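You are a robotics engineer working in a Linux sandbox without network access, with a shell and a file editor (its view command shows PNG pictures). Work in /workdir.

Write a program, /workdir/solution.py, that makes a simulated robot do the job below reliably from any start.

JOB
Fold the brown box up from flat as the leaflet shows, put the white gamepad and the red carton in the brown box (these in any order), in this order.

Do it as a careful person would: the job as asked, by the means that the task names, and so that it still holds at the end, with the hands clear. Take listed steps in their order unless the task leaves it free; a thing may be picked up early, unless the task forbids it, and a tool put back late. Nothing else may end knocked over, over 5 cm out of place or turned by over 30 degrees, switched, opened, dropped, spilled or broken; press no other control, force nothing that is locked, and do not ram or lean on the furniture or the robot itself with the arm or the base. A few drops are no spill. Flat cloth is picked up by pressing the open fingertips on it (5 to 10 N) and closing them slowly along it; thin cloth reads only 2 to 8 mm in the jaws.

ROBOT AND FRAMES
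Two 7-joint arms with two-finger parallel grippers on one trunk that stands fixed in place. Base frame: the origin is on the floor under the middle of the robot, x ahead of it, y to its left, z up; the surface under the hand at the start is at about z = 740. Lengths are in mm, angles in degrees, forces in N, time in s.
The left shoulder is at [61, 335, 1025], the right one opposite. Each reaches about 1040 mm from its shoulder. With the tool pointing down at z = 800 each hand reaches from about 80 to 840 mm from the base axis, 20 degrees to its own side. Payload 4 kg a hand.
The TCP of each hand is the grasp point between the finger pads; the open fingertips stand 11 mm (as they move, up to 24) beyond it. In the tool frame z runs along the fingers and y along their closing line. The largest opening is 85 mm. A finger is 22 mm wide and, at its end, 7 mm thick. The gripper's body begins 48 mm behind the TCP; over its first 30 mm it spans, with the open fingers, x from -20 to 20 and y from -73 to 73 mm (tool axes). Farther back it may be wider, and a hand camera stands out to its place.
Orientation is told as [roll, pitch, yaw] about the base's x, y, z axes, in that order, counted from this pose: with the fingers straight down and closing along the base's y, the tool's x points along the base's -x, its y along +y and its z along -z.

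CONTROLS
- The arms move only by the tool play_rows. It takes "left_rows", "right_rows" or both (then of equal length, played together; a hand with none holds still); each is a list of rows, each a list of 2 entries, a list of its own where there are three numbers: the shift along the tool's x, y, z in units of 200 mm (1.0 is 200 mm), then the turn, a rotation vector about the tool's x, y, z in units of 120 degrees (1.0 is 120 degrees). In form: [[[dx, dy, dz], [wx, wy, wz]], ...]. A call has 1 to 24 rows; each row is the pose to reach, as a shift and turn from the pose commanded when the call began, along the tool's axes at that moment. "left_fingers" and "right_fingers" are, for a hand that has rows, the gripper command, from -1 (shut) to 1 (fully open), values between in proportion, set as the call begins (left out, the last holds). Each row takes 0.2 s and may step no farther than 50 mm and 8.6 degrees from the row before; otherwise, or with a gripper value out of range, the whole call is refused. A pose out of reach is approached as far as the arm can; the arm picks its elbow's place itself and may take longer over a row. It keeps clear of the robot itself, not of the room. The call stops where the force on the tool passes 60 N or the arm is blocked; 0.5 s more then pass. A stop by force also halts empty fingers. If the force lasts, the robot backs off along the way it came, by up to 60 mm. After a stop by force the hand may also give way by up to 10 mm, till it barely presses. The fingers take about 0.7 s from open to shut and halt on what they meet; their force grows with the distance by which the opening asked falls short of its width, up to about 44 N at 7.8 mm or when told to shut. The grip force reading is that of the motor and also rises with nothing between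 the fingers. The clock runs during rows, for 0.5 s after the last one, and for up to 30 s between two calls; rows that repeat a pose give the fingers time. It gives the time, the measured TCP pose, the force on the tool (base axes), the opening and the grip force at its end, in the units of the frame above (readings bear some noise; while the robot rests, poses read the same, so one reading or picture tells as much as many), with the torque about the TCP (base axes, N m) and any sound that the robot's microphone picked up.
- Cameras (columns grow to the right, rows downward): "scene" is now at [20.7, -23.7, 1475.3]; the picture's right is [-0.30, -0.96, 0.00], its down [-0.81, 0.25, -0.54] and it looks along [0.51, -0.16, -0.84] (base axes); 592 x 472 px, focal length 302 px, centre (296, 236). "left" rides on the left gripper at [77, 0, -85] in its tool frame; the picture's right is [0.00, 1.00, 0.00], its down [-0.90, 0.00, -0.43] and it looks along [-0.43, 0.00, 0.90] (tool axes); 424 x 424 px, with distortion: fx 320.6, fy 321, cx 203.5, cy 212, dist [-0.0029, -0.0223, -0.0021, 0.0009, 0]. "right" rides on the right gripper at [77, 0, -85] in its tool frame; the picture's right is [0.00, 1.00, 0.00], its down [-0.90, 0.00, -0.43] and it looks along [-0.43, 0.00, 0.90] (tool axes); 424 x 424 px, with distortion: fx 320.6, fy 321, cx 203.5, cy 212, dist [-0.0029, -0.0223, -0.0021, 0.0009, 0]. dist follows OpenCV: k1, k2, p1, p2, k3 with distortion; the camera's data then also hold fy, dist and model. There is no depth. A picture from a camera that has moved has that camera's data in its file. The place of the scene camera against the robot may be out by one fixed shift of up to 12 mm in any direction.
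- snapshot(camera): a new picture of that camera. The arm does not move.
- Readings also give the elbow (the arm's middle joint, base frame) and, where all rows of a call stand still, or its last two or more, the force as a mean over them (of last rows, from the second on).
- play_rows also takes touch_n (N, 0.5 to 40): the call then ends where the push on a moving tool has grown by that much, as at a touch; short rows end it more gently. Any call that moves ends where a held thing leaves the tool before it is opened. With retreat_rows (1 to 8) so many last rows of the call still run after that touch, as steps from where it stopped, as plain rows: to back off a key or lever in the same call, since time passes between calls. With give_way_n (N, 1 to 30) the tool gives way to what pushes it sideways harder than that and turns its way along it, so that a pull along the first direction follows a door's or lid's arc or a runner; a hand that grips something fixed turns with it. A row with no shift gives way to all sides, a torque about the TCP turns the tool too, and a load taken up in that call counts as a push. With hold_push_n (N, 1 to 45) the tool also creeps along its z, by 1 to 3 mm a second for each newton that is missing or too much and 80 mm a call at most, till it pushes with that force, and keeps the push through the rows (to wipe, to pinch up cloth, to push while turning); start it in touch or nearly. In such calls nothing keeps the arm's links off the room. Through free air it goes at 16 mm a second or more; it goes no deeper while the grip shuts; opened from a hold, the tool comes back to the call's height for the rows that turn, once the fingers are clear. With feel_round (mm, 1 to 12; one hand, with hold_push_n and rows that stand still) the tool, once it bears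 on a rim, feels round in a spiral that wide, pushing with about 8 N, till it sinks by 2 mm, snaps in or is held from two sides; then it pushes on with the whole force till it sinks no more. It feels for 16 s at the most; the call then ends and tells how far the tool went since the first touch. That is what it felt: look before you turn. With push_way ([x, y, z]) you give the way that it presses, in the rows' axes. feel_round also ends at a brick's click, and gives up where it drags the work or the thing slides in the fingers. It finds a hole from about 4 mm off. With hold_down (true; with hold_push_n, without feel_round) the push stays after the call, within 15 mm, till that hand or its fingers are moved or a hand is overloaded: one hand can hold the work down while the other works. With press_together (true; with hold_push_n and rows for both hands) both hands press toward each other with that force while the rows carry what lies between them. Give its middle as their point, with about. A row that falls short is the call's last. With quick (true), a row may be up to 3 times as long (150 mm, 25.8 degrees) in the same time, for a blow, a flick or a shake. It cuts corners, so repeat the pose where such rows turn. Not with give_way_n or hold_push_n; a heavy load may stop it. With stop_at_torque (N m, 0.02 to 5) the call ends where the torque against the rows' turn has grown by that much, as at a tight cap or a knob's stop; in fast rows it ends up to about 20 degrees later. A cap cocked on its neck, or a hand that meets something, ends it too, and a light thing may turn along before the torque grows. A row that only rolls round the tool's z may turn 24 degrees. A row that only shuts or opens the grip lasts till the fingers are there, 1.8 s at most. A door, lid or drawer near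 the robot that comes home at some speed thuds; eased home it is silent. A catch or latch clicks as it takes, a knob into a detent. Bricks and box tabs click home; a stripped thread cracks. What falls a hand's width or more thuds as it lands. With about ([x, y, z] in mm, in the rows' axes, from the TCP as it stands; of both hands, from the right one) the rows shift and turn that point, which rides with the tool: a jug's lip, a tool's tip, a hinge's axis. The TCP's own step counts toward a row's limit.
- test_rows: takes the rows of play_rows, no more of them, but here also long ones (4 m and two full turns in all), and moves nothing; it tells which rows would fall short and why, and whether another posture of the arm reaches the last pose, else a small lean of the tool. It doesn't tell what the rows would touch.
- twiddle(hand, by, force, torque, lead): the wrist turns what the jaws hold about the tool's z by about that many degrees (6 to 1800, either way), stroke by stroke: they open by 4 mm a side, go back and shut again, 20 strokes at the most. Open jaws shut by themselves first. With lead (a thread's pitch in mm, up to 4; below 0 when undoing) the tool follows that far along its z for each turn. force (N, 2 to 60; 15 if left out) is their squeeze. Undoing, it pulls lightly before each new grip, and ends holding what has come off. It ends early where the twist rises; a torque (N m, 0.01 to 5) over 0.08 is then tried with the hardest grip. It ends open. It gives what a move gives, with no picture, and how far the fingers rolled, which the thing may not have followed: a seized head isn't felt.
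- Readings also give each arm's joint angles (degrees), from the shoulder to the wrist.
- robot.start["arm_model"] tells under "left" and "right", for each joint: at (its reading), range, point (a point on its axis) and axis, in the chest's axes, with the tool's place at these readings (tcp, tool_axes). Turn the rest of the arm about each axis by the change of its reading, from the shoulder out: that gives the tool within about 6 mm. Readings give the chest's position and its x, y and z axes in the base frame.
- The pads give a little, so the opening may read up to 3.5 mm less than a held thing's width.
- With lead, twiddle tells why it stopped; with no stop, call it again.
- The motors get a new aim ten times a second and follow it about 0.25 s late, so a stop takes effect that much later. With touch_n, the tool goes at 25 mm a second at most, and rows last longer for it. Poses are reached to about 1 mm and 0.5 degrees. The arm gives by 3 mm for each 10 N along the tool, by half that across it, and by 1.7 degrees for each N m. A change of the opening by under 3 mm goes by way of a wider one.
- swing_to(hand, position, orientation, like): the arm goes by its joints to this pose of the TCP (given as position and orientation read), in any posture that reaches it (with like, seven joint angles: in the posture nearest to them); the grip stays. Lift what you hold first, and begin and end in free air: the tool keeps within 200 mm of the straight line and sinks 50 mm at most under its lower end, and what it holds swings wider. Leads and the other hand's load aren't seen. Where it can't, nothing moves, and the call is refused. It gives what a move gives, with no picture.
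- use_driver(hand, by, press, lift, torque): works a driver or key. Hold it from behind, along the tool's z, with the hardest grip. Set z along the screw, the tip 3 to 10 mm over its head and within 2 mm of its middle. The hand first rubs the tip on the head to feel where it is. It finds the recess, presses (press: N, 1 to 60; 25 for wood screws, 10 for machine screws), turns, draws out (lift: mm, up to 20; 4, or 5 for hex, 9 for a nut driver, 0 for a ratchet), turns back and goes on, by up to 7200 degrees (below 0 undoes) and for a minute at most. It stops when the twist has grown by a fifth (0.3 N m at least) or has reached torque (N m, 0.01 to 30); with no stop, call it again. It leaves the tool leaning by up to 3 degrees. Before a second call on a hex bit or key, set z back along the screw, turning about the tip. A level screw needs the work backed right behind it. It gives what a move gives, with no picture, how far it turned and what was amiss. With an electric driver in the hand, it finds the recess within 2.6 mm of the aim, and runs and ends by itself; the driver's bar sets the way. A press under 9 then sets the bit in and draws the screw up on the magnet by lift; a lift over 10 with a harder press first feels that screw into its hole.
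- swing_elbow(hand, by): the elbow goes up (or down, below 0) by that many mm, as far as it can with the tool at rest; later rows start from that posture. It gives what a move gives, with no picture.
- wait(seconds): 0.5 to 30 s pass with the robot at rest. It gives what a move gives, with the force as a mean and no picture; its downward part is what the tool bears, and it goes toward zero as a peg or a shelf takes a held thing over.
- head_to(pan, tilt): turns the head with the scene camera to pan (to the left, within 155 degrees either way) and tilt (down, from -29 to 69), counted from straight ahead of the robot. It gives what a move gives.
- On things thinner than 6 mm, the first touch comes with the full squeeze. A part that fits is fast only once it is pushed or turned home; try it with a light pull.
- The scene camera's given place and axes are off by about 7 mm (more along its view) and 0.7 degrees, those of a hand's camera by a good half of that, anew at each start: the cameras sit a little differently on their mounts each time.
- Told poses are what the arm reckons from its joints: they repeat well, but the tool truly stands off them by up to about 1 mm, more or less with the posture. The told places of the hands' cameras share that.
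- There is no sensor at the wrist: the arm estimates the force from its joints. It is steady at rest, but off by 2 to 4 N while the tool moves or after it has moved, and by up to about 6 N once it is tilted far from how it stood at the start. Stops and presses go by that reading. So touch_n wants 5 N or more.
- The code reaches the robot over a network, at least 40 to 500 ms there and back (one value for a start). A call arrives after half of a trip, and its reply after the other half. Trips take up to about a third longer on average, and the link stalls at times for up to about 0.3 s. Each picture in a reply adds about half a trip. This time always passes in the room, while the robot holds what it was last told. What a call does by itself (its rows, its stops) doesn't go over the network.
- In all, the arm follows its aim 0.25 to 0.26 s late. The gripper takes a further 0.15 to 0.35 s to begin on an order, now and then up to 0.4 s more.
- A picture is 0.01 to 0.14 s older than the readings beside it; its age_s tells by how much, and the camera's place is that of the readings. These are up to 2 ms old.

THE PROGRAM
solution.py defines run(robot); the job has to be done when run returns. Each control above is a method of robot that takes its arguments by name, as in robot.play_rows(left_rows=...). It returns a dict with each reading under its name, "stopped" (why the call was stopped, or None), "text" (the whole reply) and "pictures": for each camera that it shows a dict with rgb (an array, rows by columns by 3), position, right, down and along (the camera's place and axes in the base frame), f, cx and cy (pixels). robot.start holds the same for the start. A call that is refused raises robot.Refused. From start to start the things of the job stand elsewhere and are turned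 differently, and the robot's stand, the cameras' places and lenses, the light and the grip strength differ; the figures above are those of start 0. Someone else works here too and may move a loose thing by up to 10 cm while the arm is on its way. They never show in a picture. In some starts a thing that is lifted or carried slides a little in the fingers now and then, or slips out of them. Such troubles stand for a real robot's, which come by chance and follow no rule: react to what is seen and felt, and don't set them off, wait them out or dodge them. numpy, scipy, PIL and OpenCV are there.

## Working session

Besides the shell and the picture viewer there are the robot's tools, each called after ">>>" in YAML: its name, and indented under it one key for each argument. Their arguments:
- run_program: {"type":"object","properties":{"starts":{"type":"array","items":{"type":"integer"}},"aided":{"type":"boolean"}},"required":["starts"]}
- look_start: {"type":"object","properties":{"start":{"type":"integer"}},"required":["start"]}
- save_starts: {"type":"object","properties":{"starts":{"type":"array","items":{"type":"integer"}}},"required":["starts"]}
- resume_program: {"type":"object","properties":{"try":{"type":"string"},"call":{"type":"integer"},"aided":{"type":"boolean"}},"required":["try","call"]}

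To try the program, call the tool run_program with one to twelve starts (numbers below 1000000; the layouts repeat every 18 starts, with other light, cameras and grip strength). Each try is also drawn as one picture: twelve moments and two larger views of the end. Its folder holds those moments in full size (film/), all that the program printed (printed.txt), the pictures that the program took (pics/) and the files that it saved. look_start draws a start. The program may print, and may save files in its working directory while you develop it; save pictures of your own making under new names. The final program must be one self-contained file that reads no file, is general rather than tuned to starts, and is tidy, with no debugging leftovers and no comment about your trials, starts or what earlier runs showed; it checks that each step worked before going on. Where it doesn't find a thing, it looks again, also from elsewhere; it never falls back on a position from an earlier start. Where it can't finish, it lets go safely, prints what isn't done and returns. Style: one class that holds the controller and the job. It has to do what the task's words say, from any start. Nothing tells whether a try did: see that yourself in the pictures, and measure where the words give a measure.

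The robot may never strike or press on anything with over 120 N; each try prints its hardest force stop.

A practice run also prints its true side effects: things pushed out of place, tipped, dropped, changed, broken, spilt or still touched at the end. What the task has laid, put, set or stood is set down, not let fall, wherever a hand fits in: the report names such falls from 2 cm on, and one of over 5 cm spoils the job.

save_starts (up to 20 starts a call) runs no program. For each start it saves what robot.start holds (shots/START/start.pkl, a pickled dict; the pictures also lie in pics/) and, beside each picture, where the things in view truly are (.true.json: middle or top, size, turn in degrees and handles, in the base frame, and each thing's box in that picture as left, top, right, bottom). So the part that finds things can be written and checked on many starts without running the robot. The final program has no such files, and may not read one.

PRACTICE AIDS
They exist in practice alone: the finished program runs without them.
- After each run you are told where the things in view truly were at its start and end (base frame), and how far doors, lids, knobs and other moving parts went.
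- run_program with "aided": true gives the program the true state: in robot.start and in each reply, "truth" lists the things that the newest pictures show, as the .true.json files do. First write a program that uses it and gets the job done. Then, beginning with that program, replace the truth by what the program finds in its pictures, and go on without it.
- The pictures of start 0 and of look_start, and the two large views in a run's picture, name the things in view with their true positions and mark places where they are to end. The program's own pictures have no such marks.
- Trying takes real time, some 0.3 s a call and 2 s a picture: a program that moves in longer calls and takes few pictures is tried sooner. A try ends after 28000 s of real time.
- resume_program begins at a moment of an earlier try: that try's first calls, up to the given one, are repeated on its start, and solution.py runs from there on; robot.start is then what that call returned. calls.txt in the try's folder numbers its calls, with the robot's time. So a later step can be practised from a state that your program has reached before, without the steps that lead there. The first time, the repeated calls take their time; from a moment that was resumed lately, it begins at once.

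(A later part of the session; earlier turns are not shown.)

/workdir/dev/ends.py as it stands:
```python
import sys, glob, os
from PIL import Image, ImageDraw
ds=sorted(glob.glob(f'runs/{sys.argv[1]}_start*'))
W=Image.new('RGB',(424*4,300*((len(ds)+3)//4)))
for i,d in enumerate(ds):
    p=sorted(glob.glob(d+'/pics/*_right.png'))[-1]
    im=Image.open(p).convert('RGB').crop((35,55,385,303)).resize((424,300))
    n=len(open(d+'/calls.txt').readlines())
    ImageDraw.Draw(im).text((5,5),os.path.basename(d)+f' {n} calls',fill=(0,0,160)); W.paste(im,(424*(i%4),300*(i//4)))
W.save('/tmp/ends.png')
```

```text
truly, at the start (base frame, mm): brown box middle [398.0, -155.0, 741.0], turned 75.0 degrees; white gamepad middle [537.0, -368.0, 752.0], turned -12.0 degrees; brown box inside top [394.0, -154.0, 743.0], turned 75.0 degrees; red carton middle [562.0, -180.0, 755.0], turned -9.0 degrees; brown box left inner wall middle [345.0, -358.0, 741.0], turned to 0.0 degrees (shut 90.0, open 0.0); brown box left wall top middle [354.0, -325.0, 741.0], turned to 0.0 degrees (shut 90.0, open 0.0); brown box left outer wall middle [363.0, -291.0, 741.0], turned to 0.0 degrees (shut 90.0, open 0.0); brown box left back ear middle [270.0, -261.0, 741.0], turned to 0.0 degrees (shut 90.0, open 0.0); brown box left front ear middle [458.0, -310.0, 741.0], turned to 0.0 degrees (shut 90.0, open 0.0); brown box back wall middle [303.0, -131.0, 741.0], turned to 0.0 degrees (shut 90.0, open 0.0); brown box right front ear middle [526.0, -50.0, 741.0], turned to 0.0 degrees (shut 90.0, open 0.0); brown box right outer wall middle [434.0, -20.0, 741.0], turned to 0.0 degrees (shut 90.0, open 0.0); brown box front wall middle [493.0, -180.0, 741.0], turned to 0.0 degrees (shut 90.0, open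 0.0); brown box right wall top middle [442.0, 14.0, 741.0], turned to 0.0 degrees (shut 90.0, open 0.0); brown box right inner wall middle [451.0, 47.0, 741.0], turned to 0.0 degrees (shut 90.0, open 0.0); card box leaflet middle [795.0, -106.0, 873.0], turned -102.0 degrees
truly, at the end (base frame, mm): brown box middle [402.0, -159.0, 741.0], turned 75.0 degrees; white gamepad middle [406.0, -137.0, 755.0], turned 75.0 degrees; brown box inside top [398.0, -158.0, 743.0], turned 75.0 degrees; red carton middle [383.0, -226.0, 758.0], turned -15.0 degrees; brown box left wall top middle [375.0, -261.0, 804.0], turned to 94.3 degrees (shut 90.0, open 0.0); brown box left front ear middle [411.0, -271.0, 773.0], turned to 89.6 degrees (shut 90.0, open 0.0); brown box left outer wall middle [374.0, -264.0, 773.0], turned to 89.6 degrees (shut 90.0, open 0.0); brown box left inner wall middle [376.0, -257.0, 773.0], turned to 85.0 degrees (shut 90.0, open 0.0); brown box left back ear middle [339.0, -251.0, 772.0], turned to 89.6 degrees (shut 90.0, open 0.0); swab tube middle [305.0, 354.0, 780.0], turned -90.0 degrees; brown box front wall middle [467.0, -177.0, 773.0], turned to 87.2 degrees (shut 90.0, open 0.0); black tray middle [470.0, 425.0, 754.0], turned -90.0 degrees; red tube cap middle [305.0, 291.0, 750.0], turned 90.0 degrees; brown box back wall middle [337.0, -142.0, 773.0], turned to 89.6 degrees (shut 90.0, open 0.0); blue spray cap middle [305.0, 417.0, 753.0], turned 90.0 degrees; dusting brush middle [305.0, 480.0, 777.0], turned -90.0 degrees
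truly, parts that move: brown box left inner wall turns from 90 (shut) to 0 (open) degrees: 0 at the start, -0.1 to 109.6 on the way, 85 at the end; brown box left wall top turns from 90 (shut) to 0 (open) degrees: 0 at the start, 0 to 98.7 on the way, 94.3 at the end; brown box left outer wall turns from 90 (shut) to 0 (open) degrees: 0 at the start, 0 to 90.5 on the way, 89.6 at the end; brown box left back ear turns from 90 (shut) to 0 (open) degrees: 0 at the start, -42.3 to 163.7 on the way, 89.6 at the end; brown box left front ear turns from 90 (shut) to 0 (open) degrees: 0 at the start, -28.7 to 160.4 on the way, 89.6 at the end; brown box back wall turns from 90 (shut) to 0 (open) degrees: 0 at the start, 0 to 150.4 on the way, 89.6 at the end; brown box right front ear turns from 90 (shut) to 0 (open) degrees: 0 at the start, -28.7 to 158.9 on the way, 89.6 at the end; brown box right outer wall turns from 90 (shut) to 0 (open) degrees: 0 at the start, 0 to 90.4 on the way, 89.6 at the end
Done: the box is folded up and both things lie in it.

start 2004: the program ran to its end; ended at 615 s after 236 calls; force stops 0; side effects: none; picture: runs/046_start2004/film.png
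truly, at the start (base frame, mm): brown box middle [513.0, -55.0, 741.0], turned -94.0 degrees; white gamepad middle [534.0, -390.0, 752.0], turned -77.0 degrees; brown box inside top [517.0, -55.0, 743.0], turned -94.0 degrees; red carton middle [372.0, -284.0, 755.0], turned 61.0 degrees; brown box left front ear middle [427.0, 87.0, 741.0], turned to 0.0 degrees (shut 90.0, open 0.0); brown box left outer wall middle [524.0, 85.0, 741.0], turned to 0.0 degrees (shut 90.0, open 0.0); brown box left wall top middle [526.0, 120.0, 741.0], turned to 0.0 degrees (shut 90.0, open 0.0); brown box right inner wall middle [498.0, -263.0, 741.0], turned to 0.0 degrees (shut 90.0, open 0.0); brown box left inner wall middle [529.0, 154.0, 741.0], turned to 0.0 degrees (shut 90.0, open 0.0); brown box front wall middle [415.0, -48.0, 741.0], turned to 0.0 degrees (shut 90.0, open 0.0); brown box right wall top middle [500.0, -229.0, 741.0], turned to 0.0 degrees (shut 90.0, open 0.0); brown box left back ear middle [620.0, 72.0, 741.0], turned to 0.0 degrees (shut 90.0, open 0.0); brown box right outer wall middle [503.0, -194.0, 741.0], turned to 0.0 degrees (shut 90.0, open 0.0); brown box back wall middle [611.0, -62.0, 741.0], turned to 0.0 degrees (shut 90.0, open 0.0); brown box right back ear middle [600.0, -196.0, 741.0], turned to 0.0 degrees (shut 90.0, open 0.0); brown box right front ear middle [407.0, -182.0, 741.0], turned to 0.0 degrees (shut 90.0, open 0.0)
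truly, at the end (base frame, mm): brown box middle [513.0, -56.0, 741.0], turned -94.0 degrees; white gamepad middle [511.0, -36.0, 755.0], turned -94.0 degrees; brown box inside top [517.0, -56.0, 743.0], turned -94.0 degrees; red carton middle [504.0, -133.0, 758.0], turned -4.0 degrees; swab tube middle [405.0, 354.0, 780.0], turned -90.0 degrees; brown box right wall top middle [505.0, -161.0, 804.0], turned to 90.5 degrees (shut 90.0, open 0.0); red tube cap middle [405.0, 291.0, 750.0], turned 90.0 degrees; blue spray cap middle [405.0, 417.0, 753.0], turned 90.0 degrees; brown box right outer wall middle [505.0, -164.0, 773.0], turned to 89.5 degrees (shut 90.0, open 0.0); brown box right inner wall middle [505.0, -157.0, 773.0], turned to 88.9 degrees (shut 90.0, open 0.0); dusting brush middle [405.0, 480.0, 777.0], turned -90.0 degrees; brown box right back ear middle [544.0, -164.0, 774.0], turned to 89.6 degrees (shut 90.0, open 0.0); black tray middle [570.0, 425.0, 754.0], turned -90.0 degrees; pocket spray middle [405.0, 543.0, 783.0], turned -90.0 degrees; brown box left wall top middle [521.0, 49.0, 804.0], turned to 90.5 degrees (shut 90.0, open 0.0); brown box front wall middle [446.0, -51.0, 773.0], turned to 88.8 degrees (shut 90.0, open 0.0)
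truly, parts that move: brown box left front ear turns from 90 (shut) to 0 (open) degrees: 0 at the start, -36.7 to 163.5 on the way, 89.6 at the end; brown box left outer wall turns from 90 (shut) to 0 (open) degrees: 0 at the start, 0 to 90.5 on the way, 89.5 at the end; brown box left wall top turns from 90 (shut) to 0 (open) degrees: 0 at the start, 0 to 99.6 on the way, 90.5 at the end; brown box right inner wall turns from 90 (shut) to 0 (open) degrees: 0 at the start, 0 to 111 on the way, 88.9 at the end; brown box left inner wall turns from 90 (shut) to 0 (open) degrees: 0 at the start, -0.1 to 114.3 on the way, 88.8 at the end; brown box front wall turns from 90 (shut) to 0 (open) degrees: 0 at the start, 0 to 149 on the way, 88.8 at the end; brown box right wall top turns from 90 (shut) to 0 (open) degrees: 0 at the start, 0 to 98.7 on the way, 90.5 at the end; brown box left back ear turns from 90 (shut) to 0 (open) degrees: 0 at the start, -27.3 to 157.4 on the way, 89.6 at the end
Done: the box is folded up and both things lie in it.

start 2005: the program ran to its end; ended at 608 s after 236 calls; force stops 0; side effects: none; picture: runs/046_start2005/film.png
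truly, at the start (base frame, mm): brown box middle [529.0, -48.0, 741.0], turned 88.0 degrees; white gamepad middle [458.0, -380.0, 752.0], turned 139.0 degrees; brown box inside top [525.0, -48.0, 743.0], turned 88.0 degrees; red carton middle [585.0, -379.0, 755.0], turned 45.0 degrees; brown box back wall middle [431.0, -45.0, 741.0], turned to 0.0 degrees (shut 90.0, open 0.0); brown box right back ear middle [437.0, 90.0, 741.0], turned to 0.0 degrees (shut 90.0, open 0.0); brown box left back ear middle [427.0, -179.0, 741.0], turned to 0.0 degrees (shut 90.0, open 0.0); brown box right outer wall middle [534.0, 91.0, 741.0], turned to 0.0 degrees (shut 90.0, open 0.0); brown box right wall top middle [536.0, 126.0, 741.0], turned to 0.0 degrees (shut 90.0, open 0.0); brown box left outer wall middle [523.0, -188.0, 741.0], turned to 0.0 degrees (shut 90.0, open 0.0); brown box right inner wall middle [537.0, 161.0, 741.0], turned to 0.0 degrees (shut 90.0, open 0.0); brown box left inner wall middle [520.0, -257.0, 741.0], turned to 0.0 degrees (shut 90.0, open 0.0); brown box left wall top middle [522.0, -223.0, 741.0], turned to 0.0 degrees (shut 90.0, open 0.0); brown box front wall middle [627.0, -52.0, 741.0], turned to 0.0 degrees (shut 90.0, open 0.0); brown box right front ear middle [631.0, 83.0, 741.0], turned to 0.0 degrees (shut 90.0, open 0.0); red tube cap middle [405.0, 291.0, 750.0], turned 90.0 degrees
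truly, at the end (base frame, mm): brown box middle [531.0, -48.0, 741.0], turned 88.0 degrees; white gamepad middle [531.0, -26.0, 755.0], turned 88.0 degrees; brown box inside top [527.0, -48.0, 743.0], turned 88.0 degrees; red carton middle [528.0, -120.0, 758.0], turned -1.0 degrees; swab tube middle [405.0, 354.0, 780.0], turned -90.0 degrees; red tube cap middle [405.0, 291.0, 750.0], turned 90.0 degrees; brown box left wall top middle [528.0, -153.0, 804.0], turned to 93.4 degrees (shut 90.0, open 0.0); blue spray cap middle [405.0, 417.0, 753.0], turned 90.0 degrees; brown box left back ear middle [492.0, -152.0, 772.0], turned to 89.6 degrees (shut 90.0, open 0.0); dusting brush middle [405.0, 480.0, 777.0], turned -90.0 degrees; brown box left outer wall middle [528.0, -157.0, 773.0], turned to 89.6 degrees (shut 90.0, open 0.0); brown box left inner wall middle [528.0, -149.0, 773.0], turned to 86.0 degrees (shut 90.0, open 0.0); black tray middle [570.0, 425.0, 754.0], turned -90.0 degrees; pocket spray middle [405.0, 543.0, 783.0], turned -90.0 degrees; brown box right wall top middle [535.0, 57.0, 804.0], turned to 92.1 degrees (shut 90.0, open 0.0); brown box back wall middle [465.0, -46.0, 773.0], turned to 90.1 degrees (shut 90.0, open 0.0)
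truly, parts that move: brown box back wall turns from 90 (shut) to 0 (open) degrees: 0 at the start, 0 to 150.9 on the way, 90.1 at the end; brown box right back ear turns from 90 (shut) to 0 (open) degrees: 0 at the start, -44.4 to 160.2 on the way, 89.6 at the end; brown box left back ear turns from 90 (shut) to 0 (open) degrees: 0 at the start, -44.4 to 163.3 on the way, 89.6 at the end; brown box right outer wall turns from 90 (shut) to 0 (open) degrees: 0 at the start, 0 to 90.4 on the way, 89.6 at the end; brown box right wall top turns from 90 (shut) to 0 (open) degrees: 0 at the start, 0 to 99 on the way, 92.1 at the end; brown box left outer wall turns from 90 (shut) to 0 (open) degrees: 0 at the start, 0 to 90.5 on the way, 89.6 at the end; brown box right inner wall turns from 90 (shut) to 0 (open) degrees: 0 at the start, 0 to 110.9 on the way, 87.2 at the end; brown box left inner wall turns from 90 (shut) to 0 (open) degrees: 0 at the start, 0 to 110.9 on the way, 86 at the end
Done: the box is folded up and both things lie in it.
```

```bash
cd /workdir && python3 dev/ends.py 046; for s in 1020 1021 2001 2002 2003 2004; do echo "== $s"; ls runs/046_start$s/pics | grep png | sed 's/.png//' | tr '\n' ' '; echo; done; echo; cat runs/046_start1021/calls.txt | awk '{printf "%s:%s:%s ", $1,$2,substr($4,1,4)}'; echo; grep -v "s play_rows$\|s swing_to$\|s snapshot$\|s head_to$\|s wait$" runs/046_start1021/calls.txt; cat dev/run_fold.py; cat dev/mk.sh dev/sum.sh
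```

```text
== 1020
000_left 000_right 000_scene 006_scene 010_left 012_left 016_right 019_right 026_left 033_left 039_left 045_left 058_right 075_right 087_left 103_left 111_left 122_left 132_left 143_right 154_right 163_right 171_right 179_right 184_right 195_right 200_right 223_right 234_left 245_left 250_left 272_left 280_right 282_scene 285_right 288_right 297_right 299_scene 302_right 305_right 313_right 
== 1021
000_left 000_right 000_scene 006_scene 010_left 012_left 016_right 018_right 026_left 043_left 049_left 065_left 073_left 085_left 094_left 105_right 117_right 126_right 134_right 142_right 147_right 157_right 163_right 185_right 197_left 208_left 213_left 234_left 241_right 243_scene 246_right 249_right 258_right 260_scene 263_right 268_right 277_right 
== 2001
000_left 000_right 000_scene 006_scene 010_left 013_left 017_right 019_right 027_right 040_right 053_left 070_left 083_right 099_right 107_right 118_right 128_right 139_left 150_left 159_left 167_left 174_left 180_left 190_left 196_left 216_left 227_right 237_right 242_right 262_right 270_right 272_scene 275_right 278_right 287_right 289_scene 292_right 295_right 303_right 
== 2002
000_left 000_right 000_scene 006_scene 010_left 013_left 017_right 019_right 027_right 044_right 050_right 066_right 074_right 086_right 095_right 107_left 118_left 127_left 135_left 143_left 149_left 159_left 164_left 185_left 196_right 206_right 211_right 233_right 240_right 242_scene 245_right 248_right 257_right 259_scene 262_right 267_right 273_right 275_right 277_scene 280_right 283_right 291_right 
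== 2003
000_left 000_right 000_scene 006_scene 010_left 012_left 017_right 019_right 027_left 045_left 058_right 074_right 082_right 094_right 103_right 114_left 126_left 135_left 143_left 151_left 156_left 167_left 172_left 193_left 203_right 214_right 219_right 239_right 247_right 249_scene 252_right 255_right 258_right 267_right 269_scene 272_right 275_right 278_right 287_right 
== 2004
000_left 000_right 000_scene 006_scene 010_left 012_left 017_right 019_right 027_left 045_left 051_left 067_left 075_left 087_left 096_left 108_right 119_right 129_right 137_right 145_right 150_right 161_right 166_right 187_right 198_left 207_left 213_left 233_left 241_right 243_scene 246_right 249_right 258_right 260_scene 263_right 266_right 274_right 

1:7.8:swin 2:16.4:swin 3:17.6:head 4:17.7:snap 5:18.6:play 6:26.8:swin 7:26.9:snap 8:30.1:swin 9:30.1:snap 10:31.0:play 11:34.5:swin 12:34.6:snap 13:39.2:swin 14:39.2:snap 15:41.5:play 16:43.7:swin 17:45.2:play 18:47.0:play 19:48.0:play 20:48.0:snap 21:49.9:play 22:52.1:swin 23:53.9:play 24:56.2:play 25:61.2:play 26:62.4:play 27:66.8:play 28:77.3:wait 29:79.7:play 30:80.9:play 31:82.9:swin 32:83.0:snap 33:84.7:play 34:86.4:play 35:88.2:play 36:89.2:play 37:89.2:snap 38:90.9:play 39:103.4:swin 40:105.2:play 41:107.6:play 42:112.5:play 43:113.7:play 44:117.7:play 45:128.2:wait 46:130.6:play 47:132.5:play 48:144.9:swin 49:144.9:snap 50:146.5:play 51:147.8:play 52:153.7:swin 53:155.2:play 54:157.0:play 55:158.0:play 56:158.1:snap 57:160.0:play 58:172.6:swin 59:174.1:play 60:177.7:play 61:181.3:wait 62:183.2:play 63:184.4:play 64:196.3:swin 65:196.4:snap 66:198.6:play 67:201.2:swin 68:202.8:play 69:206.3:play 70:209.9:wait 71:211.9:play 72:215.0:play 73:215.1:snap 74:216.8:play 75:218.4:play 76:223.0:swin 77:224.8:play 78:227.9:swin 79:229.5:play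 80:231.2:play 81:232.2:play 82:234.6:play 83:234.7:snap 84:236.6:play 85:245.3:swin 86:246.8:play 87:251.2:play 88:254.8:wait 89:257.5:play 90:258.6:play 91:267.3:swin 92:267.4:snap 93:269.3:play 94:270.6:swin 95:272.1:play 96:276.5:play 97:280.0:wait 98:282.0:play 99:284.4:play 100:284.4:snap 101:286.2:play 102:295.2:swin 103:296.8:play 104:299.4:play 105:300.6:play 106:309.7:swin 107:309.8:snap 108:311.9:play 109:313.2:swin 110:314.8:play 111:317.2:play 112:318.4:play 113:319.9:swin 114:319.9:snap 115:321.6:play 116:323.4:play 117:325.2:play 118:326.1:play 119:326.2:snap 120:328.0:play 121:329.8:swin 122:331.5:play 123:333.9:play 124:338.1:play 125:342.9:play 126:344.4:play 127:346.0:swin 128:346.1:snap 129:347.8:play 130:349.6:play 131:351.3:play 132:352.4:play 133:352.4:snap 134:354.4:play 135:356.3:swin 136:357.8:play 137:361.2:play 138:363.8:play 139:365.1:play 140:367.0:play 141:368.6:play 142:369.9:play 143:371.1:play 144:372.8:play 145:375.1:play 146:376.3:play 147:378.0:play 148:379.1:play 149:380.1:play 150:381.5:play 151:385.4:play 152:387.6:play 153:388.7:play 154:388.8:snap 155:390.6:play 156:391.5:play 157:392.9:play 158:395.8:swin 159:397.6:play 160:402.7:swin 161:405.0:play 162:406.8:play 163:407.7:play 164:410.1:play 165:410.2:snap 166:412.3:play 167:424.9:swin 168:426.6:play 169:428.8:play 170:433.0:play 171:437.8:play 172:439.2:play 173:452.3:swin 174:452.4:snap 175:453.9:play 176:455.7:play 177:457.5:play 178:458.4:play 179:458.5:snap 180:460.4:play 181:463.1:swin 182:464.6:play 183:468.0:play 184:470.6:play 185:471.9:play 186:473.3:play 187:474.9:play 188:476.2:play 189:477.4:play 190:480.1:play 191:481.2:play 192:482.7:play 193:483.9:play 194:485.0:play 195:486.4:play 196:490.4:play 197:492.6:play 198:492.6:snap 199:494.4:play 200:495.7:play 201:500.4:swin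 202:506.8:swin 203:508.6:play 204:510.9:swin 205:510.9:snap 206:512.5:head 207:512.5:snap 208:514.5:play 209:518.0:swin 210:518.1:snap 211:520.6:play 212:524.1:play 213:524.1:snap 214:525.6:play 215:530.8:play 216:535.4:play 217:536.5:play 218:538.1:play 219:539.2:play 220:543.2:swin 221:543.3:snap 222:544.8:head 223:544.9:snap 224:545.9:play 225:549.0:swin 226:549.0:snap 227:550.0:play 228:559.4:swin 229:560.8:play 230:564.2:play 231:564.2:snap 232:565.8:play 233:569.9:play 234:574.4:play 235:575.5:play 236:577.1:play 237:578.0:play 238:584.7:swin 239:584.7:snap 240:586.8:play 241:589.7:swin 
def run(robot):
    out=sys.stdout; sys.stdout=open('log.txt','w',buffering=1)
    e=Dev(robot)
    try: e.do()
    except Exception as x:
        traceback.print_exc(file=sys.stdout)
    sys.stdout=out; print(e.folded,list(e.packed))
#!/bin/bash
cd /workdir; cat dev/p?_*.py dev/aid.py - > solution.py; python3 -m py_compile solution.py
#!/bin/bash
cd /workdir; for d in runs/$1_start*; do echo "== $d el$(grep -o ' r .* el-[0-9]*' $d/log.txt | sed 's/.*el//' | sort -n | head -1) refused $(grep -c REFUSED $d/log.txt) posture $(grep -c POSTURE $d/log.txt) leant $(grep -c leant $d/log.txt): $(grep "STEP.*False" $d/log.txt | sed 's/STEP //; s/ False//' | tr '\n' ';' | cut -c1-300) $(grep "Stopped\|Error\|one:\|^Left" $d/log.txt | cut -c1-70| tr '\n' ' ')"; done
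```

View /tmp/ends.png

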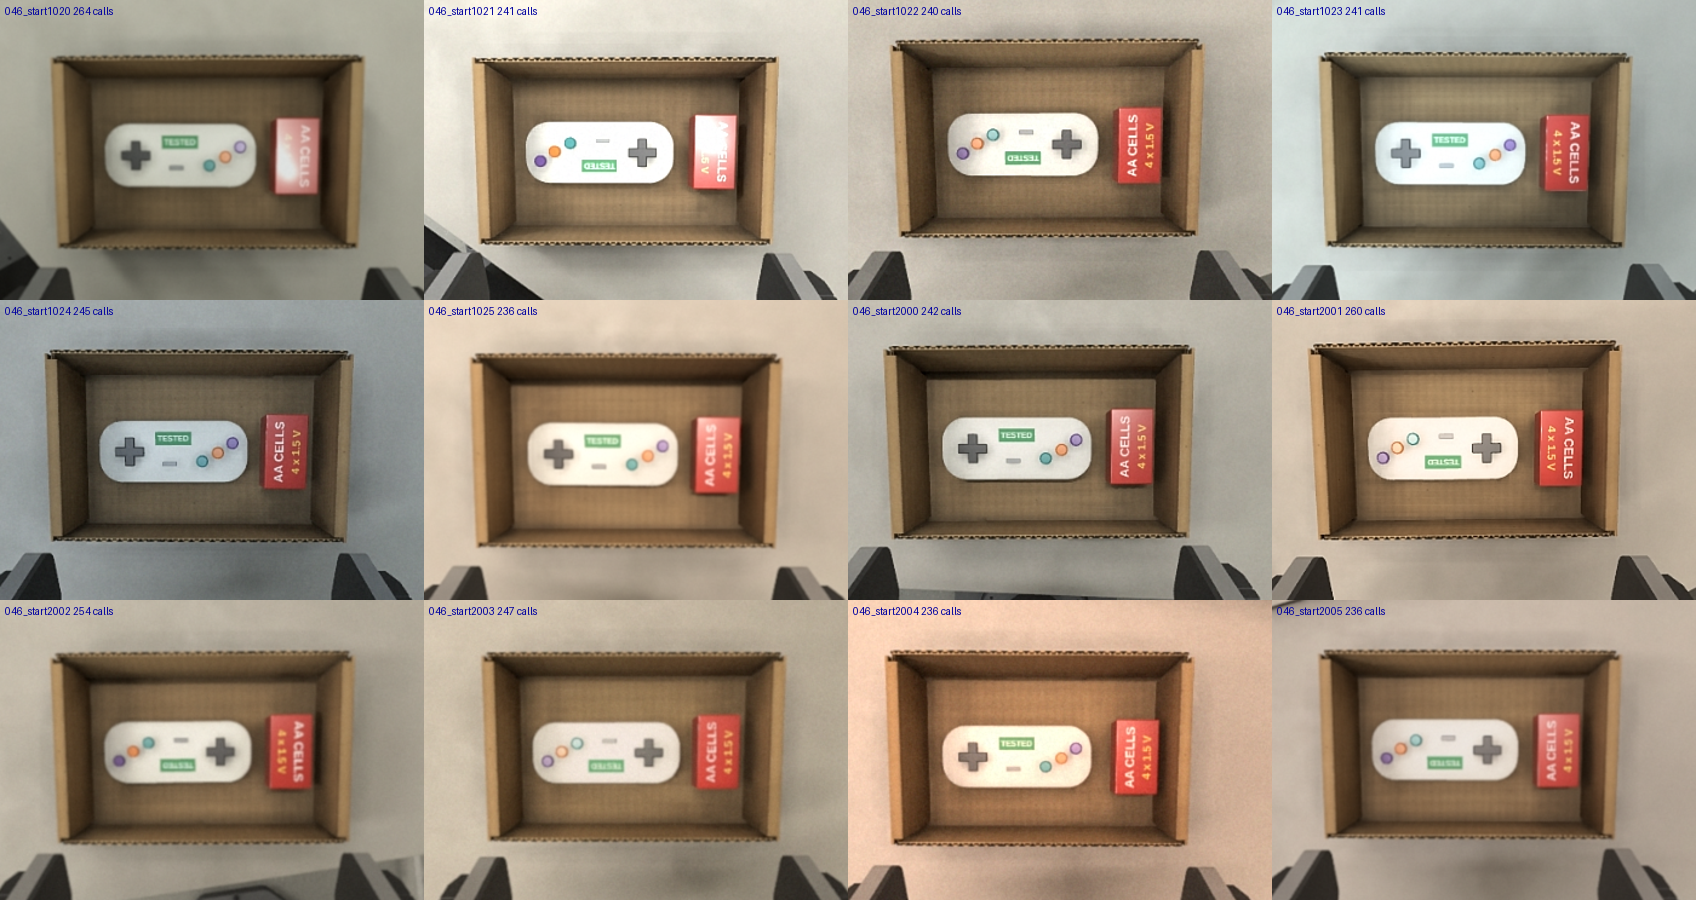

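View /workdir/runs/046_start1021/film.png

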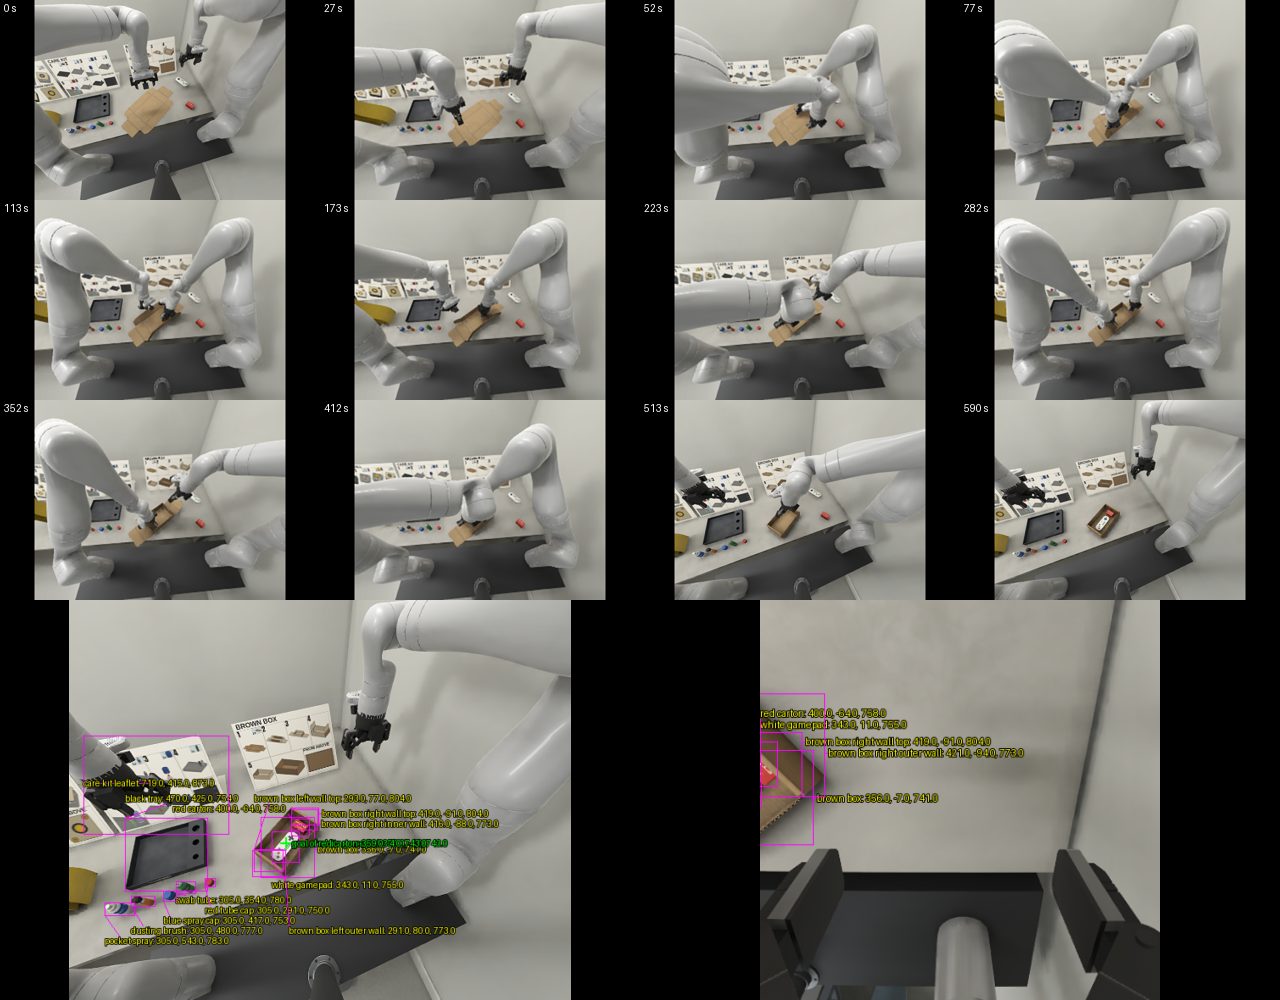

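```bash
cd /workdir && cat > dev/mont.py <<'E'
import sys
from PIL import Image, ImageDraw
d=f'runs/{sys.argv[1]}/pics/'; n=sys.argv[2:]
S=340
W=Image.new('RGB',(S*4,S*((len(n)+3)//4)))
for i,k in enumerate(n):
    im=Image.open(d+k+'.png').convert('RGB').resize((S,S)); ImageDraw.Draw(im).text((5,5),k,fill=(255,255,0)); W.paste(im,(S*(i%4),S*(i//4)))
W.save('/tmp/m.png')
E
python3 dev/mont.py 046_start2002 257_right 259_scene 262_right 267_right 273_right 277_scene 280_right 283_right; sed -n 218,254p runs/046_start2002/calls.txt | tr '\n' ';'
cmp solution.py dev/v045/solution.py && cat > solution.py <<'E'
def run(robot):
    print(robot.start["stopped"])
    print(robot.start["text"][:900])
E
```

```text
218 585.1 s swing_to;219 585.4 s snapshot;220 587.3 s head_to;221 587.7 s snapshot;222 589.1 s play_rows;223 592.4 s swing_to;224 592.8 s snapshot;225 594.1 s play_rows;226 603.8 s swing_to;227 605.5 s play_rows;228 609.1 s play_rows;229 609.5 s snapshot;230 611.3 s play_rows;231 613.0 s play_rows;232 614.8 s play_rows;233 625.1 s swing_to;234 625.5 s snapshot;235 628.3 s play_rows;236 628.6 s snapshot;237 630.4 s head_to;238 630.8 s snapshot;239 632.2 s play_rows;240 634.4 s swing_to;241 634.7 s snapshot;242 637.0 s play_rows;243 640.7 s play_rows;244 641.0 s snapshot;245 642.9 s play_rows;246 647.6 s play_rows;247 652.5 s play_rows;248 653.7 s play_rows;249 655.5 s play_rows;250 656.9 s play_rows;251 661.3 s swing_to;252 661.6 s snapshot;253 664.2 s play_rows;254 667.7 s swing_to;
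```

View /tmp/m.png

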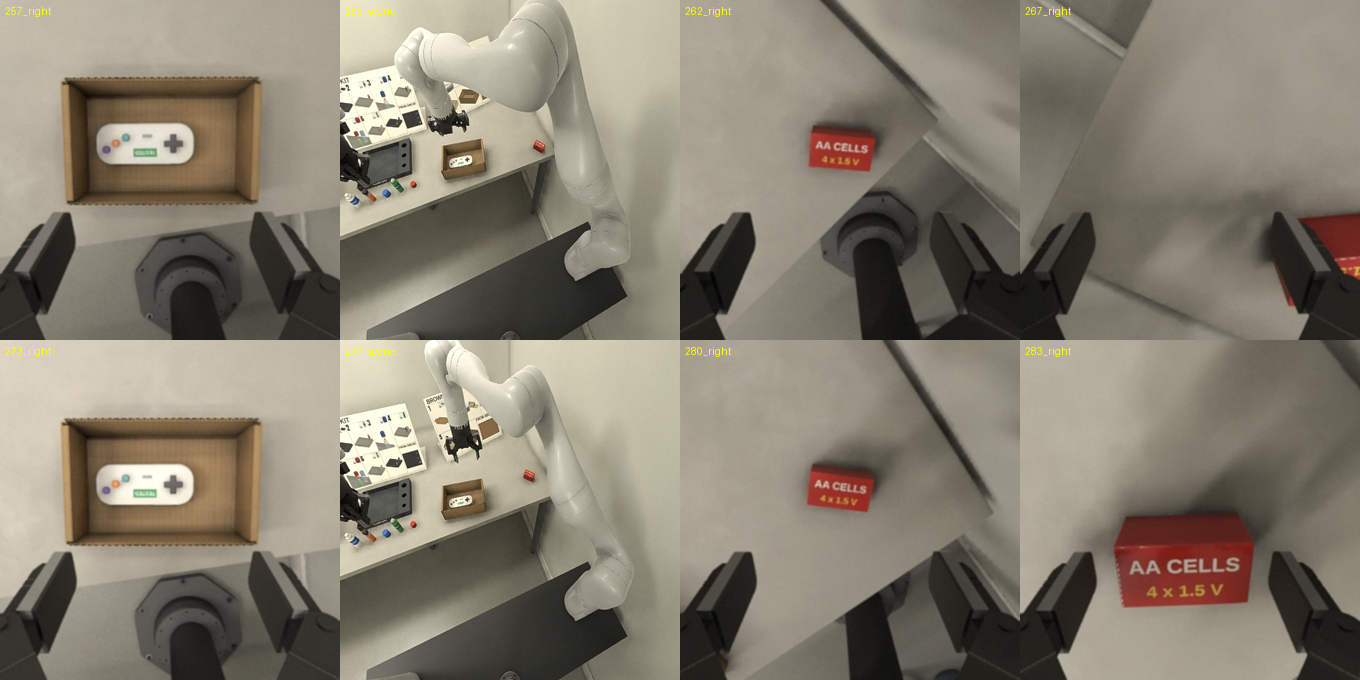

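>>> resume_program:
  try: "046_start1021"
  call: 144

```text
start 1021: the program ran to its end; ended at 373 s after 0 calls; force stops 1, the hardest at 60 N; side effects: return box is still touched; return box right side is still touched; return box right inner is still touched; picture: runs/047_start1021/film.png
truly, at the start (base frame, mm): brown box middle [355.0, -5.0, 741.0], turned -54.0 degrees; white gamepad middle [533.0, -343.0, 752.0], turned -149.0 degrees; brown box inside top [358.0, -2.0, 743.0], turned -54.0 degrees; red carton middle [288.0, -321.0, 755.0], turned -147.0 degrees; brown box back wall middle [434.0, 53.0, 741.0], turned to 0.0 degrees (shut 90.0, open 0.0); brown box front wall middle [275.0, -62.0, 741.0], turned to 0.0 degrees (shut 90.0, open 0.0); brown box right outer wall middle [437.0, -118.0, 741.0], turned to 0.0 degrees (shut 90.0, open 0.0); brown box right inner wall middle [477.0, -174.0, 741.0], turned to 0.0 degrees (shut 90.0, open 0.0); brown box right back ear middle [512.0, -57.0, 741.0], turned to 0.0 degrees (shut 90.0, open 0.0); brown box right wall top middle [457.0, -146.0, 741.0], turned to 0.0 degrees (shut 90.0, open 0.0); brown box right front ear middle [355.0, -171.0, 741.0], turned to 0.0 degrees (shut 90.0, open 0.0); brown box left outer wall middle [273.0, 109.0, 741.0], turned to 0.0 degrees (shut 90.0, open 0.0); brown box left back ear middle [354.0, 161.0, 741.0], turned to 0.0 degrees (shut 90.0, open 0.0); brown box left front ear middle [197.0, 48.0, 741.0], turned to 0.0 degrees (shut 90.0, open 0.0); brown box left wall top middle [252.0, 137.0, 741.0], turned to 0.0 degrees (shut 90.0, open 0.0); brown box left inner wall middle [232.0, 165.0, 741.0], turned to 0.0 degrees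 (shut 90.0, open 0.0)
truly, at the end (base frame, mm): brown box middle [355.0, -7.0, 742.0], turned -54.0 degrees; white gamepad middle [533.0, -343.0, 752.0], turned -149.0 degrees; brown box inside top [358.0, -4.0, 744.0], turned -54.0 degrees; red carton middle [288.0, -321.0, 755.0], turned -147.0 degrees; brown box right wall top middle [416.0, -91.0, 807.0], turned to 67.0 degrees (shut 90.0, open 0.0); brown box right inner wall middle [414.0, -89.0, 777.0], turned to 112.9 degrees (shut 90.0, open 0.0); brown box right outer wall middle [418.0, -94.0, 775.0], turned to 90.4 degrees (shut 90.0, open 0.0); brown box right front ear middle [386.0, -113.0, 773.0], turned to 90.0 degrees (shut 90.0, open 0.0); brown box right back ear middle [446.0, -70.0, 773.0], turned to 90.0 degrees (shut 90.0, open 0.0); brown box left front ear middle [264.0, 56.0, 772.0], turned to 92.4 degrees (shut 90.0, open 0.0); brown box left back ear middle [323.0, 99.0, 772.0], turned to 91.2 degrees (shut 90.0, open 0.0); brown box back wall middle [408.0, 33.0, 774.0], turned to 90.1 degrees (shut 90.0, open 0.0); brown box front wall middle [301.0, -46.0, 774.0], turned to 89.3 degrees (shut 90.0, open 0.0); brown box left outer wall middle [273.0, 107.0, 742.0], turned to 0.6 degrees (shut 90.0, open 0.0); brown box left wall top middle [252.0, 135.0, 742.0], turned to 0.1 degrees (shut 90.0, open 0.0); brown box left inner wall middle [232.0, 163.0, 742.0], turned to -0.0 degrees (shut 90.0, open 0.0)
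truly, parts that move: brown box back wall turns from 90 (shut) to 0 (open) degrees: 0 at the start, 0 to 150.9 on the way, 90.1 at the end; brown box front wall turns from 90 (shut) to 0 (open) degrees: 0 at the start, 0 to 149.6 on the way, 89.3 at the end; brown box right outer wall turns from 90 (shut) to 0 (open) degrees: 0 at the start, 0 to 90.5 on the way, 90.4 at the end; brown box right inner wall turns from 90 (shut) to 0 (open) degrees: 0 at the start, 0 to 112.9 on the way, 112.9 at the end; brown box right back ear turns from 90 (shut) to 0 (open) degrees: 0 at the start, -44.2 to 159.1 on the way, 90 at the end; brown box right wall top turns from 90 (shut) to 0 (open) degrees: 0 at the start, 0 to 99.7 on the way, 67 at the end; brown box right front ear turns from 90 (shut) to 0 (open) degrees: 0 at the start, -39.1 to 160.6 on the way, 90 at the end; brown box left outer wall turns from 90 (shut) to 0 (open) degrees: 0 at the start, 0 to 0.6 on the way, 0.6 at the end
stopped in row 3 (left hand): the force on the tool passed its limit at 60 N (the readings are from after the stop); the commanded pose is now the measured one
time_s: 372.8
left_position: [327.2, 30.9, 768.9]
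left_orientation: [0.3, -13.6, -53.8]
left_contact_force: [-0.3, -0.3, 2.3]
left_wrist_torque: [-0.07, 0.03, 0.03]
left_grip_width: 0.0
left_grip_force: 28.8
left_joint angles: [47.4, 34.6, 0.6, 128.9, -29.7, 3.3, -143.8]
left_elbow: [226.1, 158.2, 1370.9]
right_position: [415.1, -91.5, 797.4]
right_orientation: [3.8, 0.1, -144.1]
right_contact_force: [0.7, -2.7, 3.2]
right_wrist_torque: [0.76, 0.51, -0.02]
right_grip_width: 10.8
right_grip_force: 28.1
right_joint angles: [44.2, 36.3, 11.1, 109.5, -4.8, 34.8, 4.6]
right_elbow: [243.1, -159.9, 1363.1]
right joints allow a turn about the tool's z of: [230.0, -230.0]
chest position: [0.2, 0.1, 1024.6]
chest axes: [[1.0, 0.0, 0.0], [0.0, 1.0, 0.0], [0.0, 0.0, 1.0]]
head pan, tilt: [-4.9, 55.0]
stops so far: 1, the hardest at 60 N
stopped in row 3 (left hand): the force on the tool passed its
```

```bash
cd /workdir && cp dev/v045/solution.py solution.py && wc -l solution.py
```

```text
1039 solution.py
```

>>> run_program:
  starts: [31508,47133,58212,69340,70451,81566,92677,103788,214899,325901,436012,547123]

```text
start 31508: the program ran to its end; ended at 762 s after 253 calls; force stops 1, the hardest at 60 N; side effects: none; picture: runs/048_start31508/film.png
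truly, at the start (base frame, mm): brown box middle [415.0, 8.0, 741.0], turned -83.0 degrees; white gamepad middle [442.0, -353.0, 752.0], turned -59.0 degrees; brown box inside top [418.0, 9.0, 743.0], turned -83.0 degrees; red carton middle [545.0, -376.0, 755.0], turned -76.0 degrees; brown box front wall middle [317.0, -3.0, 741.0], turned to 0.0 degrees (shut 90.0, open 0.0); brown box right inner wall middle [440.0, -199.0, 741.0], turned to 0.0 degrees (shut 90.0, open 0.0); brown box back wall middle [512.0, 20.0, 741.0], turned to 0.0 degrees (shut 90.0, open 0.0); brown box left outer wall middle [398.0, 147.0, 741.0], turned to 0.0 degrees (shut 90.0, open 0.0); brown box left front ear middle [302.0, 131.0, 741.0], turned to 0.0 degrees (shut 90.0, open 0.0); brown box right outer wall middle [431.0, -131.0, 741.0], turned to 0.0 degrees (shut 90.0, open 0.0); brown box right front ear middle [335.0, -137.0, 741.0], turned to 0.0 degrees (shut 90.0, open 0.0); brown box right wall top middle [436.0, -165.0, 741.0], turned to 0.0 degrees (shut 90.0, open 0.0); brown box left wall top middle [393.0, 182.0, 741.0], turned to 0.0 degrees (shut 90.0, open 0.0); brown box left back ear middle [494.0, 154.0, 741.0], turned to 0.0 degrees (shut 90.0, open 0.0); brown box right back ear middle [527.0, -114.0, 741.0], turned to 0.0 degrees (shut 90.0, open 0.0); brown box left inner wall middle [389.0, 216.0, 741.0], turned to 0.0 degrees (shut 90.0, open 0.0)
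truly, at the end (base frame, mm): brown box middle [417.0, 7.0, 741.0], turned -80.0 degrees; white gamepad middle [411.0, 25.0, 755.0], turned -79.0 degrees; brown box inside top [421.0, 7.0, 743.0], turned -80.0 degrees; red carton middle [429.0, -63.0, 758.0], turned 11.0 degrees; swab tube middle [305.0, 354.0, 780.0], turned -90.0 degrees; black tray middle [470.0, 425.0, 754.0], turned -90.0 degrees; brown box left wall top middle [399.0, 110.0, 804.0], turned to 91.8 degrees (shut 90.0, open 0.0); brown box right wall top middle [436.0, -97.0, 804.0], turned to 93.0 degrees (shut 90.0, open 0.0); red tube cap middle [305.0, 291.0, 750.0], turned 90.0 degrees; blue spray cap middle [305.0, 417.0, 753.0], turned 90.0 degrees; brown box left outer wall middle [398.0, 113.0, 773.0], turned to 89.6 degrees (shut 90.0, open 0.0); brown box left inner wall middle [399.0, 106.0, 773.0], turned to 87.6 degrees (shut 90.0, open 0.0); brown box right outer wall middle [437.0, -100.0, 773.0], turned to 89.6 degrees (shut 90.0, open 0.0); dusting brush middle [305.0, 480.0, 777.0], turned -90.0 degrees; brown box right inner wall middle [436.0, -93.0, 773.0], turned to 86.3 degrees (shut 90.0, open 0.0); care kit leaflet middle [719.0, 415.0, 873.0], turned -90.0 degrees
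truly, parts that move: brown box front wall turns from 90 (shut) to 0 (open) degrees: 0 at the start, 0 to 148.2 on the way, 88.4 at the end; brown box right inner wall turns from 90 (shut) to 0 (open) degrees: 0 at the start, 0 to 109.6 on the way, 86.3 at the end; brown box back wall turns from 90 (shut) to 0 (open) degrees: 0 at the start, 0 to 148.3 on the way, 88.4 at the end; brown box left outer wall turns from 90 (shut) to 0 (open) degrees: 0 at the start, 0 to 90.4 on the way, 89.6 at the end; brown box left front ear turns from 90 (shut) to 0 (open) degrees: 0 at the start, -33.2 to 163.3 on the way, 89.6 at the end; brown box right outer wall turns from 90 (shut) to 0 (open) degrees: 0 at the start, 0 to 90.5 on the way, 89.6 at the end; brown box right front ear turns from 90 (shut) to 0 (open) degrees: 0 at the start, -33.2 to 162.3 on the way, 89.6 at the end; brown box right wall top turns from 90 (shut) to 0 (open) degrees: 0 at the start, 0 to 99 on the way, 93 at the end
Done: the box is folded up and both things lie in it.

start 47133: the program ran to its end; ended at 636 s after 267 calls; force stops 0; side effects: none; picture: runs/048_start47133/film.png
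truly, at the start (base frame, mm): brown box middle [637.0, -93.0, 741.0], turned 108.0 degrees; white gamepad middle [572.0, -384.0, 752.0], turned -7.0 degrees; brown box inside top [633.0, -94.0, 743.0], turned 108.0 degrees; red carton middle [711.0, -428.0, 755.0], turned -27.0 degrees; brown box left back ear middle [585.0, -251.0, 741.0], turned to 0.0 degrees (shut 90.0, open 0.0); brown box right back ear middle [504.0, 6.0, 741.0], turned to 0.0 degrees (shut 90.0, open 0.0); brown box left inner wall middle [700.0, -293.0, 741.0], turned to 0.0 degrees (shut 90.0, open 0.0); brown box left wall top middle [690.0, -260.0, 741.0], turned to 0.0 degrees (shut 90.0, open 0.0); brown box left outer wall middle [679.0, -227.0, 741.0], turned to 0.0 degrees (shut 90.0, open 0.0); brown box back wall middle [544.0, -123.0, 741.0], turned to 0.0 degrees (shut 90.0, open 0.0); brown box right inner wall middle [574.0, 106.0, 741.0], turned to 0.0 degrees (shut 90.0, open 0.0); brown box right wall top middle [585.0, 74.0, 741.0], turned to 0.0 degrees (shut 90.0, open 0.0); red tube cap middle [505.0, 241.0, 750.0], turned 90.0 degrees; brown box right outer wall middle [595.0, 40.0, 741.0], turned to 0.0 degrees (shut 90.0, open 0.0); swab tube middle [505.0, 304.0, 780.0], turned -90.0 degrees; brown box left front ear middle [770.0, -193.0, 741.0], turned to 0.0 degrees (shut 90.0, open 0.0)
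truly, at the end (base frame, mm): brown box middle [643.0, -91.0, 741.0], turned 110.0 degrees; white gamepad middle [634.0, -71.0, 755.0], turned -70.0 degrees; brown box inside top [639.0, -92.0, 743.0], turned 110.0 degrees; red carton middle [666.0, -158.0, 758.0], turned 19.0 degrees; swab tube middle [505.0, 304.0, 780.0], turned -90.0 degrees; blue spray cap middle [505.0, 367.0, 753.0], turned 90.0 degrees; dusting brush middle [505.0, 430.0, 777.0], turned -90.0 degrees; red tube cap middle [505.0, 241.0, 750.0], turned 90.0 degrees; pocket spray middle [505.0, 493.0, 783.0], turned -90.0 degrees; brown box left back ear middle [644.0, -202.0, 772.0], turned to 89.6 degrees (shut 90.0, open 0.0); brown box left wall top middle [679.0, -190.0, 804.0], turned to 90.6 degrees (shut 90.0, open 0.0); brown box back wall middle [580.0, -114.0, 773.0], turned to 89.7 degrees (shut 90.0, open 0.0); black tray middle [670.0, 375.0, 754.0], turned -90.0 degrees; brown box left inner wall middle [677.0, -186.0, 773.0], turned to 88.7 degrees (shut 90.0, open 0.0); brown box right wall top middle [607.0, 8.0, 805.0], turned to 87.9 degrees (shut 90.0, open 0.0); brown box right outer wall middle [606.0, 11.0, 773.0], turned to 89.5 degrees (shut 90.0, open 0.0)
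truly, parts that move: brown box left back ear turns from 90 (shut) to 0 (open) degrees: 0 at the start, -43 to 163.3 on the way, 89.6 at the end; brown box right back ear turns from 90 (shut) to 0 (open) degrees: 0 at the start, -43 to 161.8 on the way, 89.6 at the end; brown box left inner wall turns from 90 (shut) to 0 (open) degrees: 0 at the start, 0 to 110.3 on the way, 88.7 at the end; brown box left wall top turns from 90 (shut) to 0 (open) degrees: 0 at the start, 0 to 98.5 on the way, 90.6 at the end; brown box left outer wall turns from 90 (shut) to 0 (open) degrees: 0 at the start, 0 to 90.5 on the way, 89.5 at the end; brown box back wall turns from 90 (shut) to 0 (open) degrees: 0 at the start, 0 to 150.6 on the way, 89.7 at the end; brown box right inner wall turns from 90 (shut) to 0 (open) degrees: 0 at the start, -0.1 to 110.8 on the way, 91.5 at the end; brown box right wall top turns from 90 (shut) to 0 (open) degrees: 0 at the start, -0.1 to 99.4 on the way, 87.9 at the end
Done: the box is folded up and both things lie in it.

start 58212: the program ran to its end; ended at 604 s after 236 calls; force stops 0; side effects: none; picture: runs/048_start58212/film.png
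truly, at the start (base frame, mm): brown box middle [477.0, -23.0, 741.0], turned 73.0 degrees; white gamepad middle [464.0, -344.0, 752.0], turned 137.0 degrees; brown box inside top [473.0, -22.0, 743.0], turned 73.0 degrees; red carton middle [598.0, -240.0, 755.0], turned -177.0 degrees; brown box right outer wall middle [517.0, 111.0, 741.0], turned to 0.0 degrees (shut 90.0, open 0.0); brown box left inner wall middle [417.0, -223.0, 741.0], turned to 0.0 degrees (shut 90.0, open 0.0); brown box right wall top middle [527.0, 145.0, 741.0], turned to 0.0 degrees (shut 90.0, open 0.0); brown box right front ear middle [608.0, 79.0, 741.0], turned to 0.0 degrees (shut 90.0, open 0.0); brown box left front ear middle [531.0, -180.0, 741.0], turned to 0.0 degrees (shut 90.0, open 0.0); brown box left wall top middle [427.0, -190.0, 741.0], turned to 0.0 degrees (shut 90.0, open 0.0); brown box right inner wall middle [537.0, 178.0, 741.0], turned to 0.0 degrees (shut 90.0, open 0.0); brown box right back ear middle [423.0, 134.0, 741.0], turned to 0.0 degrees (shut 90.0, open 0.0); brown box front wall middle [571.0, -51.0, 741.0], turned to 0.0 degrees (shut 90.0, open 0.0); brown box left outer wall middle [437.0, -157.0, 741.0], turned to 0.0 degrees (shut 90.0, open 0.0); brown box back wall middle [383.0, 5.0, 741.0], turned to 0.0 degrees (shut 90.0, open 0.0); brown box left back ear middle [346.0, -124.0, 741.0], turned to 0.0 degrees (shut 90.0, open 0.0)
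truly, at the end (base frame, mm): brown box middle [478.0, -23.0, 741.0], turned 74.0 degrees; white gamepad middle [482.0, -2.0, 755.0], turned 73.0 degrees; brown box inside top [474.0, -22.0, 743.0], turned 74.0 degrees; red carton middle [454.0, -90.0, 758.0], turned 163.0 degrees; swab tube middle [405.0, 354.0, 780.0], turned -90.0 degrees; red tube cap middle [405.0, 291.0, 750.0], turned 90.0 degrees; brown box left wall top middle [448.0, -124.0, 804.0], turned to 93.1 degrees (shut 90.0, open 0.0); blue spray cap middle [405.0, 417.0, 753.0], turned 90.0 degrees; dusting brush middle [405.0, 480.0, 777.0], turned -90.0 degrees; brown box left front ear middle [485.0, -134.0, 773.0], turned to 89.6 degrees (shut 90.0, open 0.0); brown box left outer wall middle [447.0, -127.0, 773.0], turned to 89.6 degrees (shut 90.0, open 0.0); black tray middle [570.0, 425.0, 754.0], turned -90.0 degrees; brown box left inner wall middle [449.0, -120.0, 773.0], turned to 86.2 degrees (shut 90.0, open 0.0); brown box left back ear middle [413.0, -113.0, 772.0], turned to 89.6 degrees (shut 90.0, open 0.0); brown box right wall top middle [508.0, 78.0, 804.0], turned to 90.5 degrees (shut 90.0, open 0.0); pocket spray middle [405.0, 543.0, 783.0], turned -90.0 degrees
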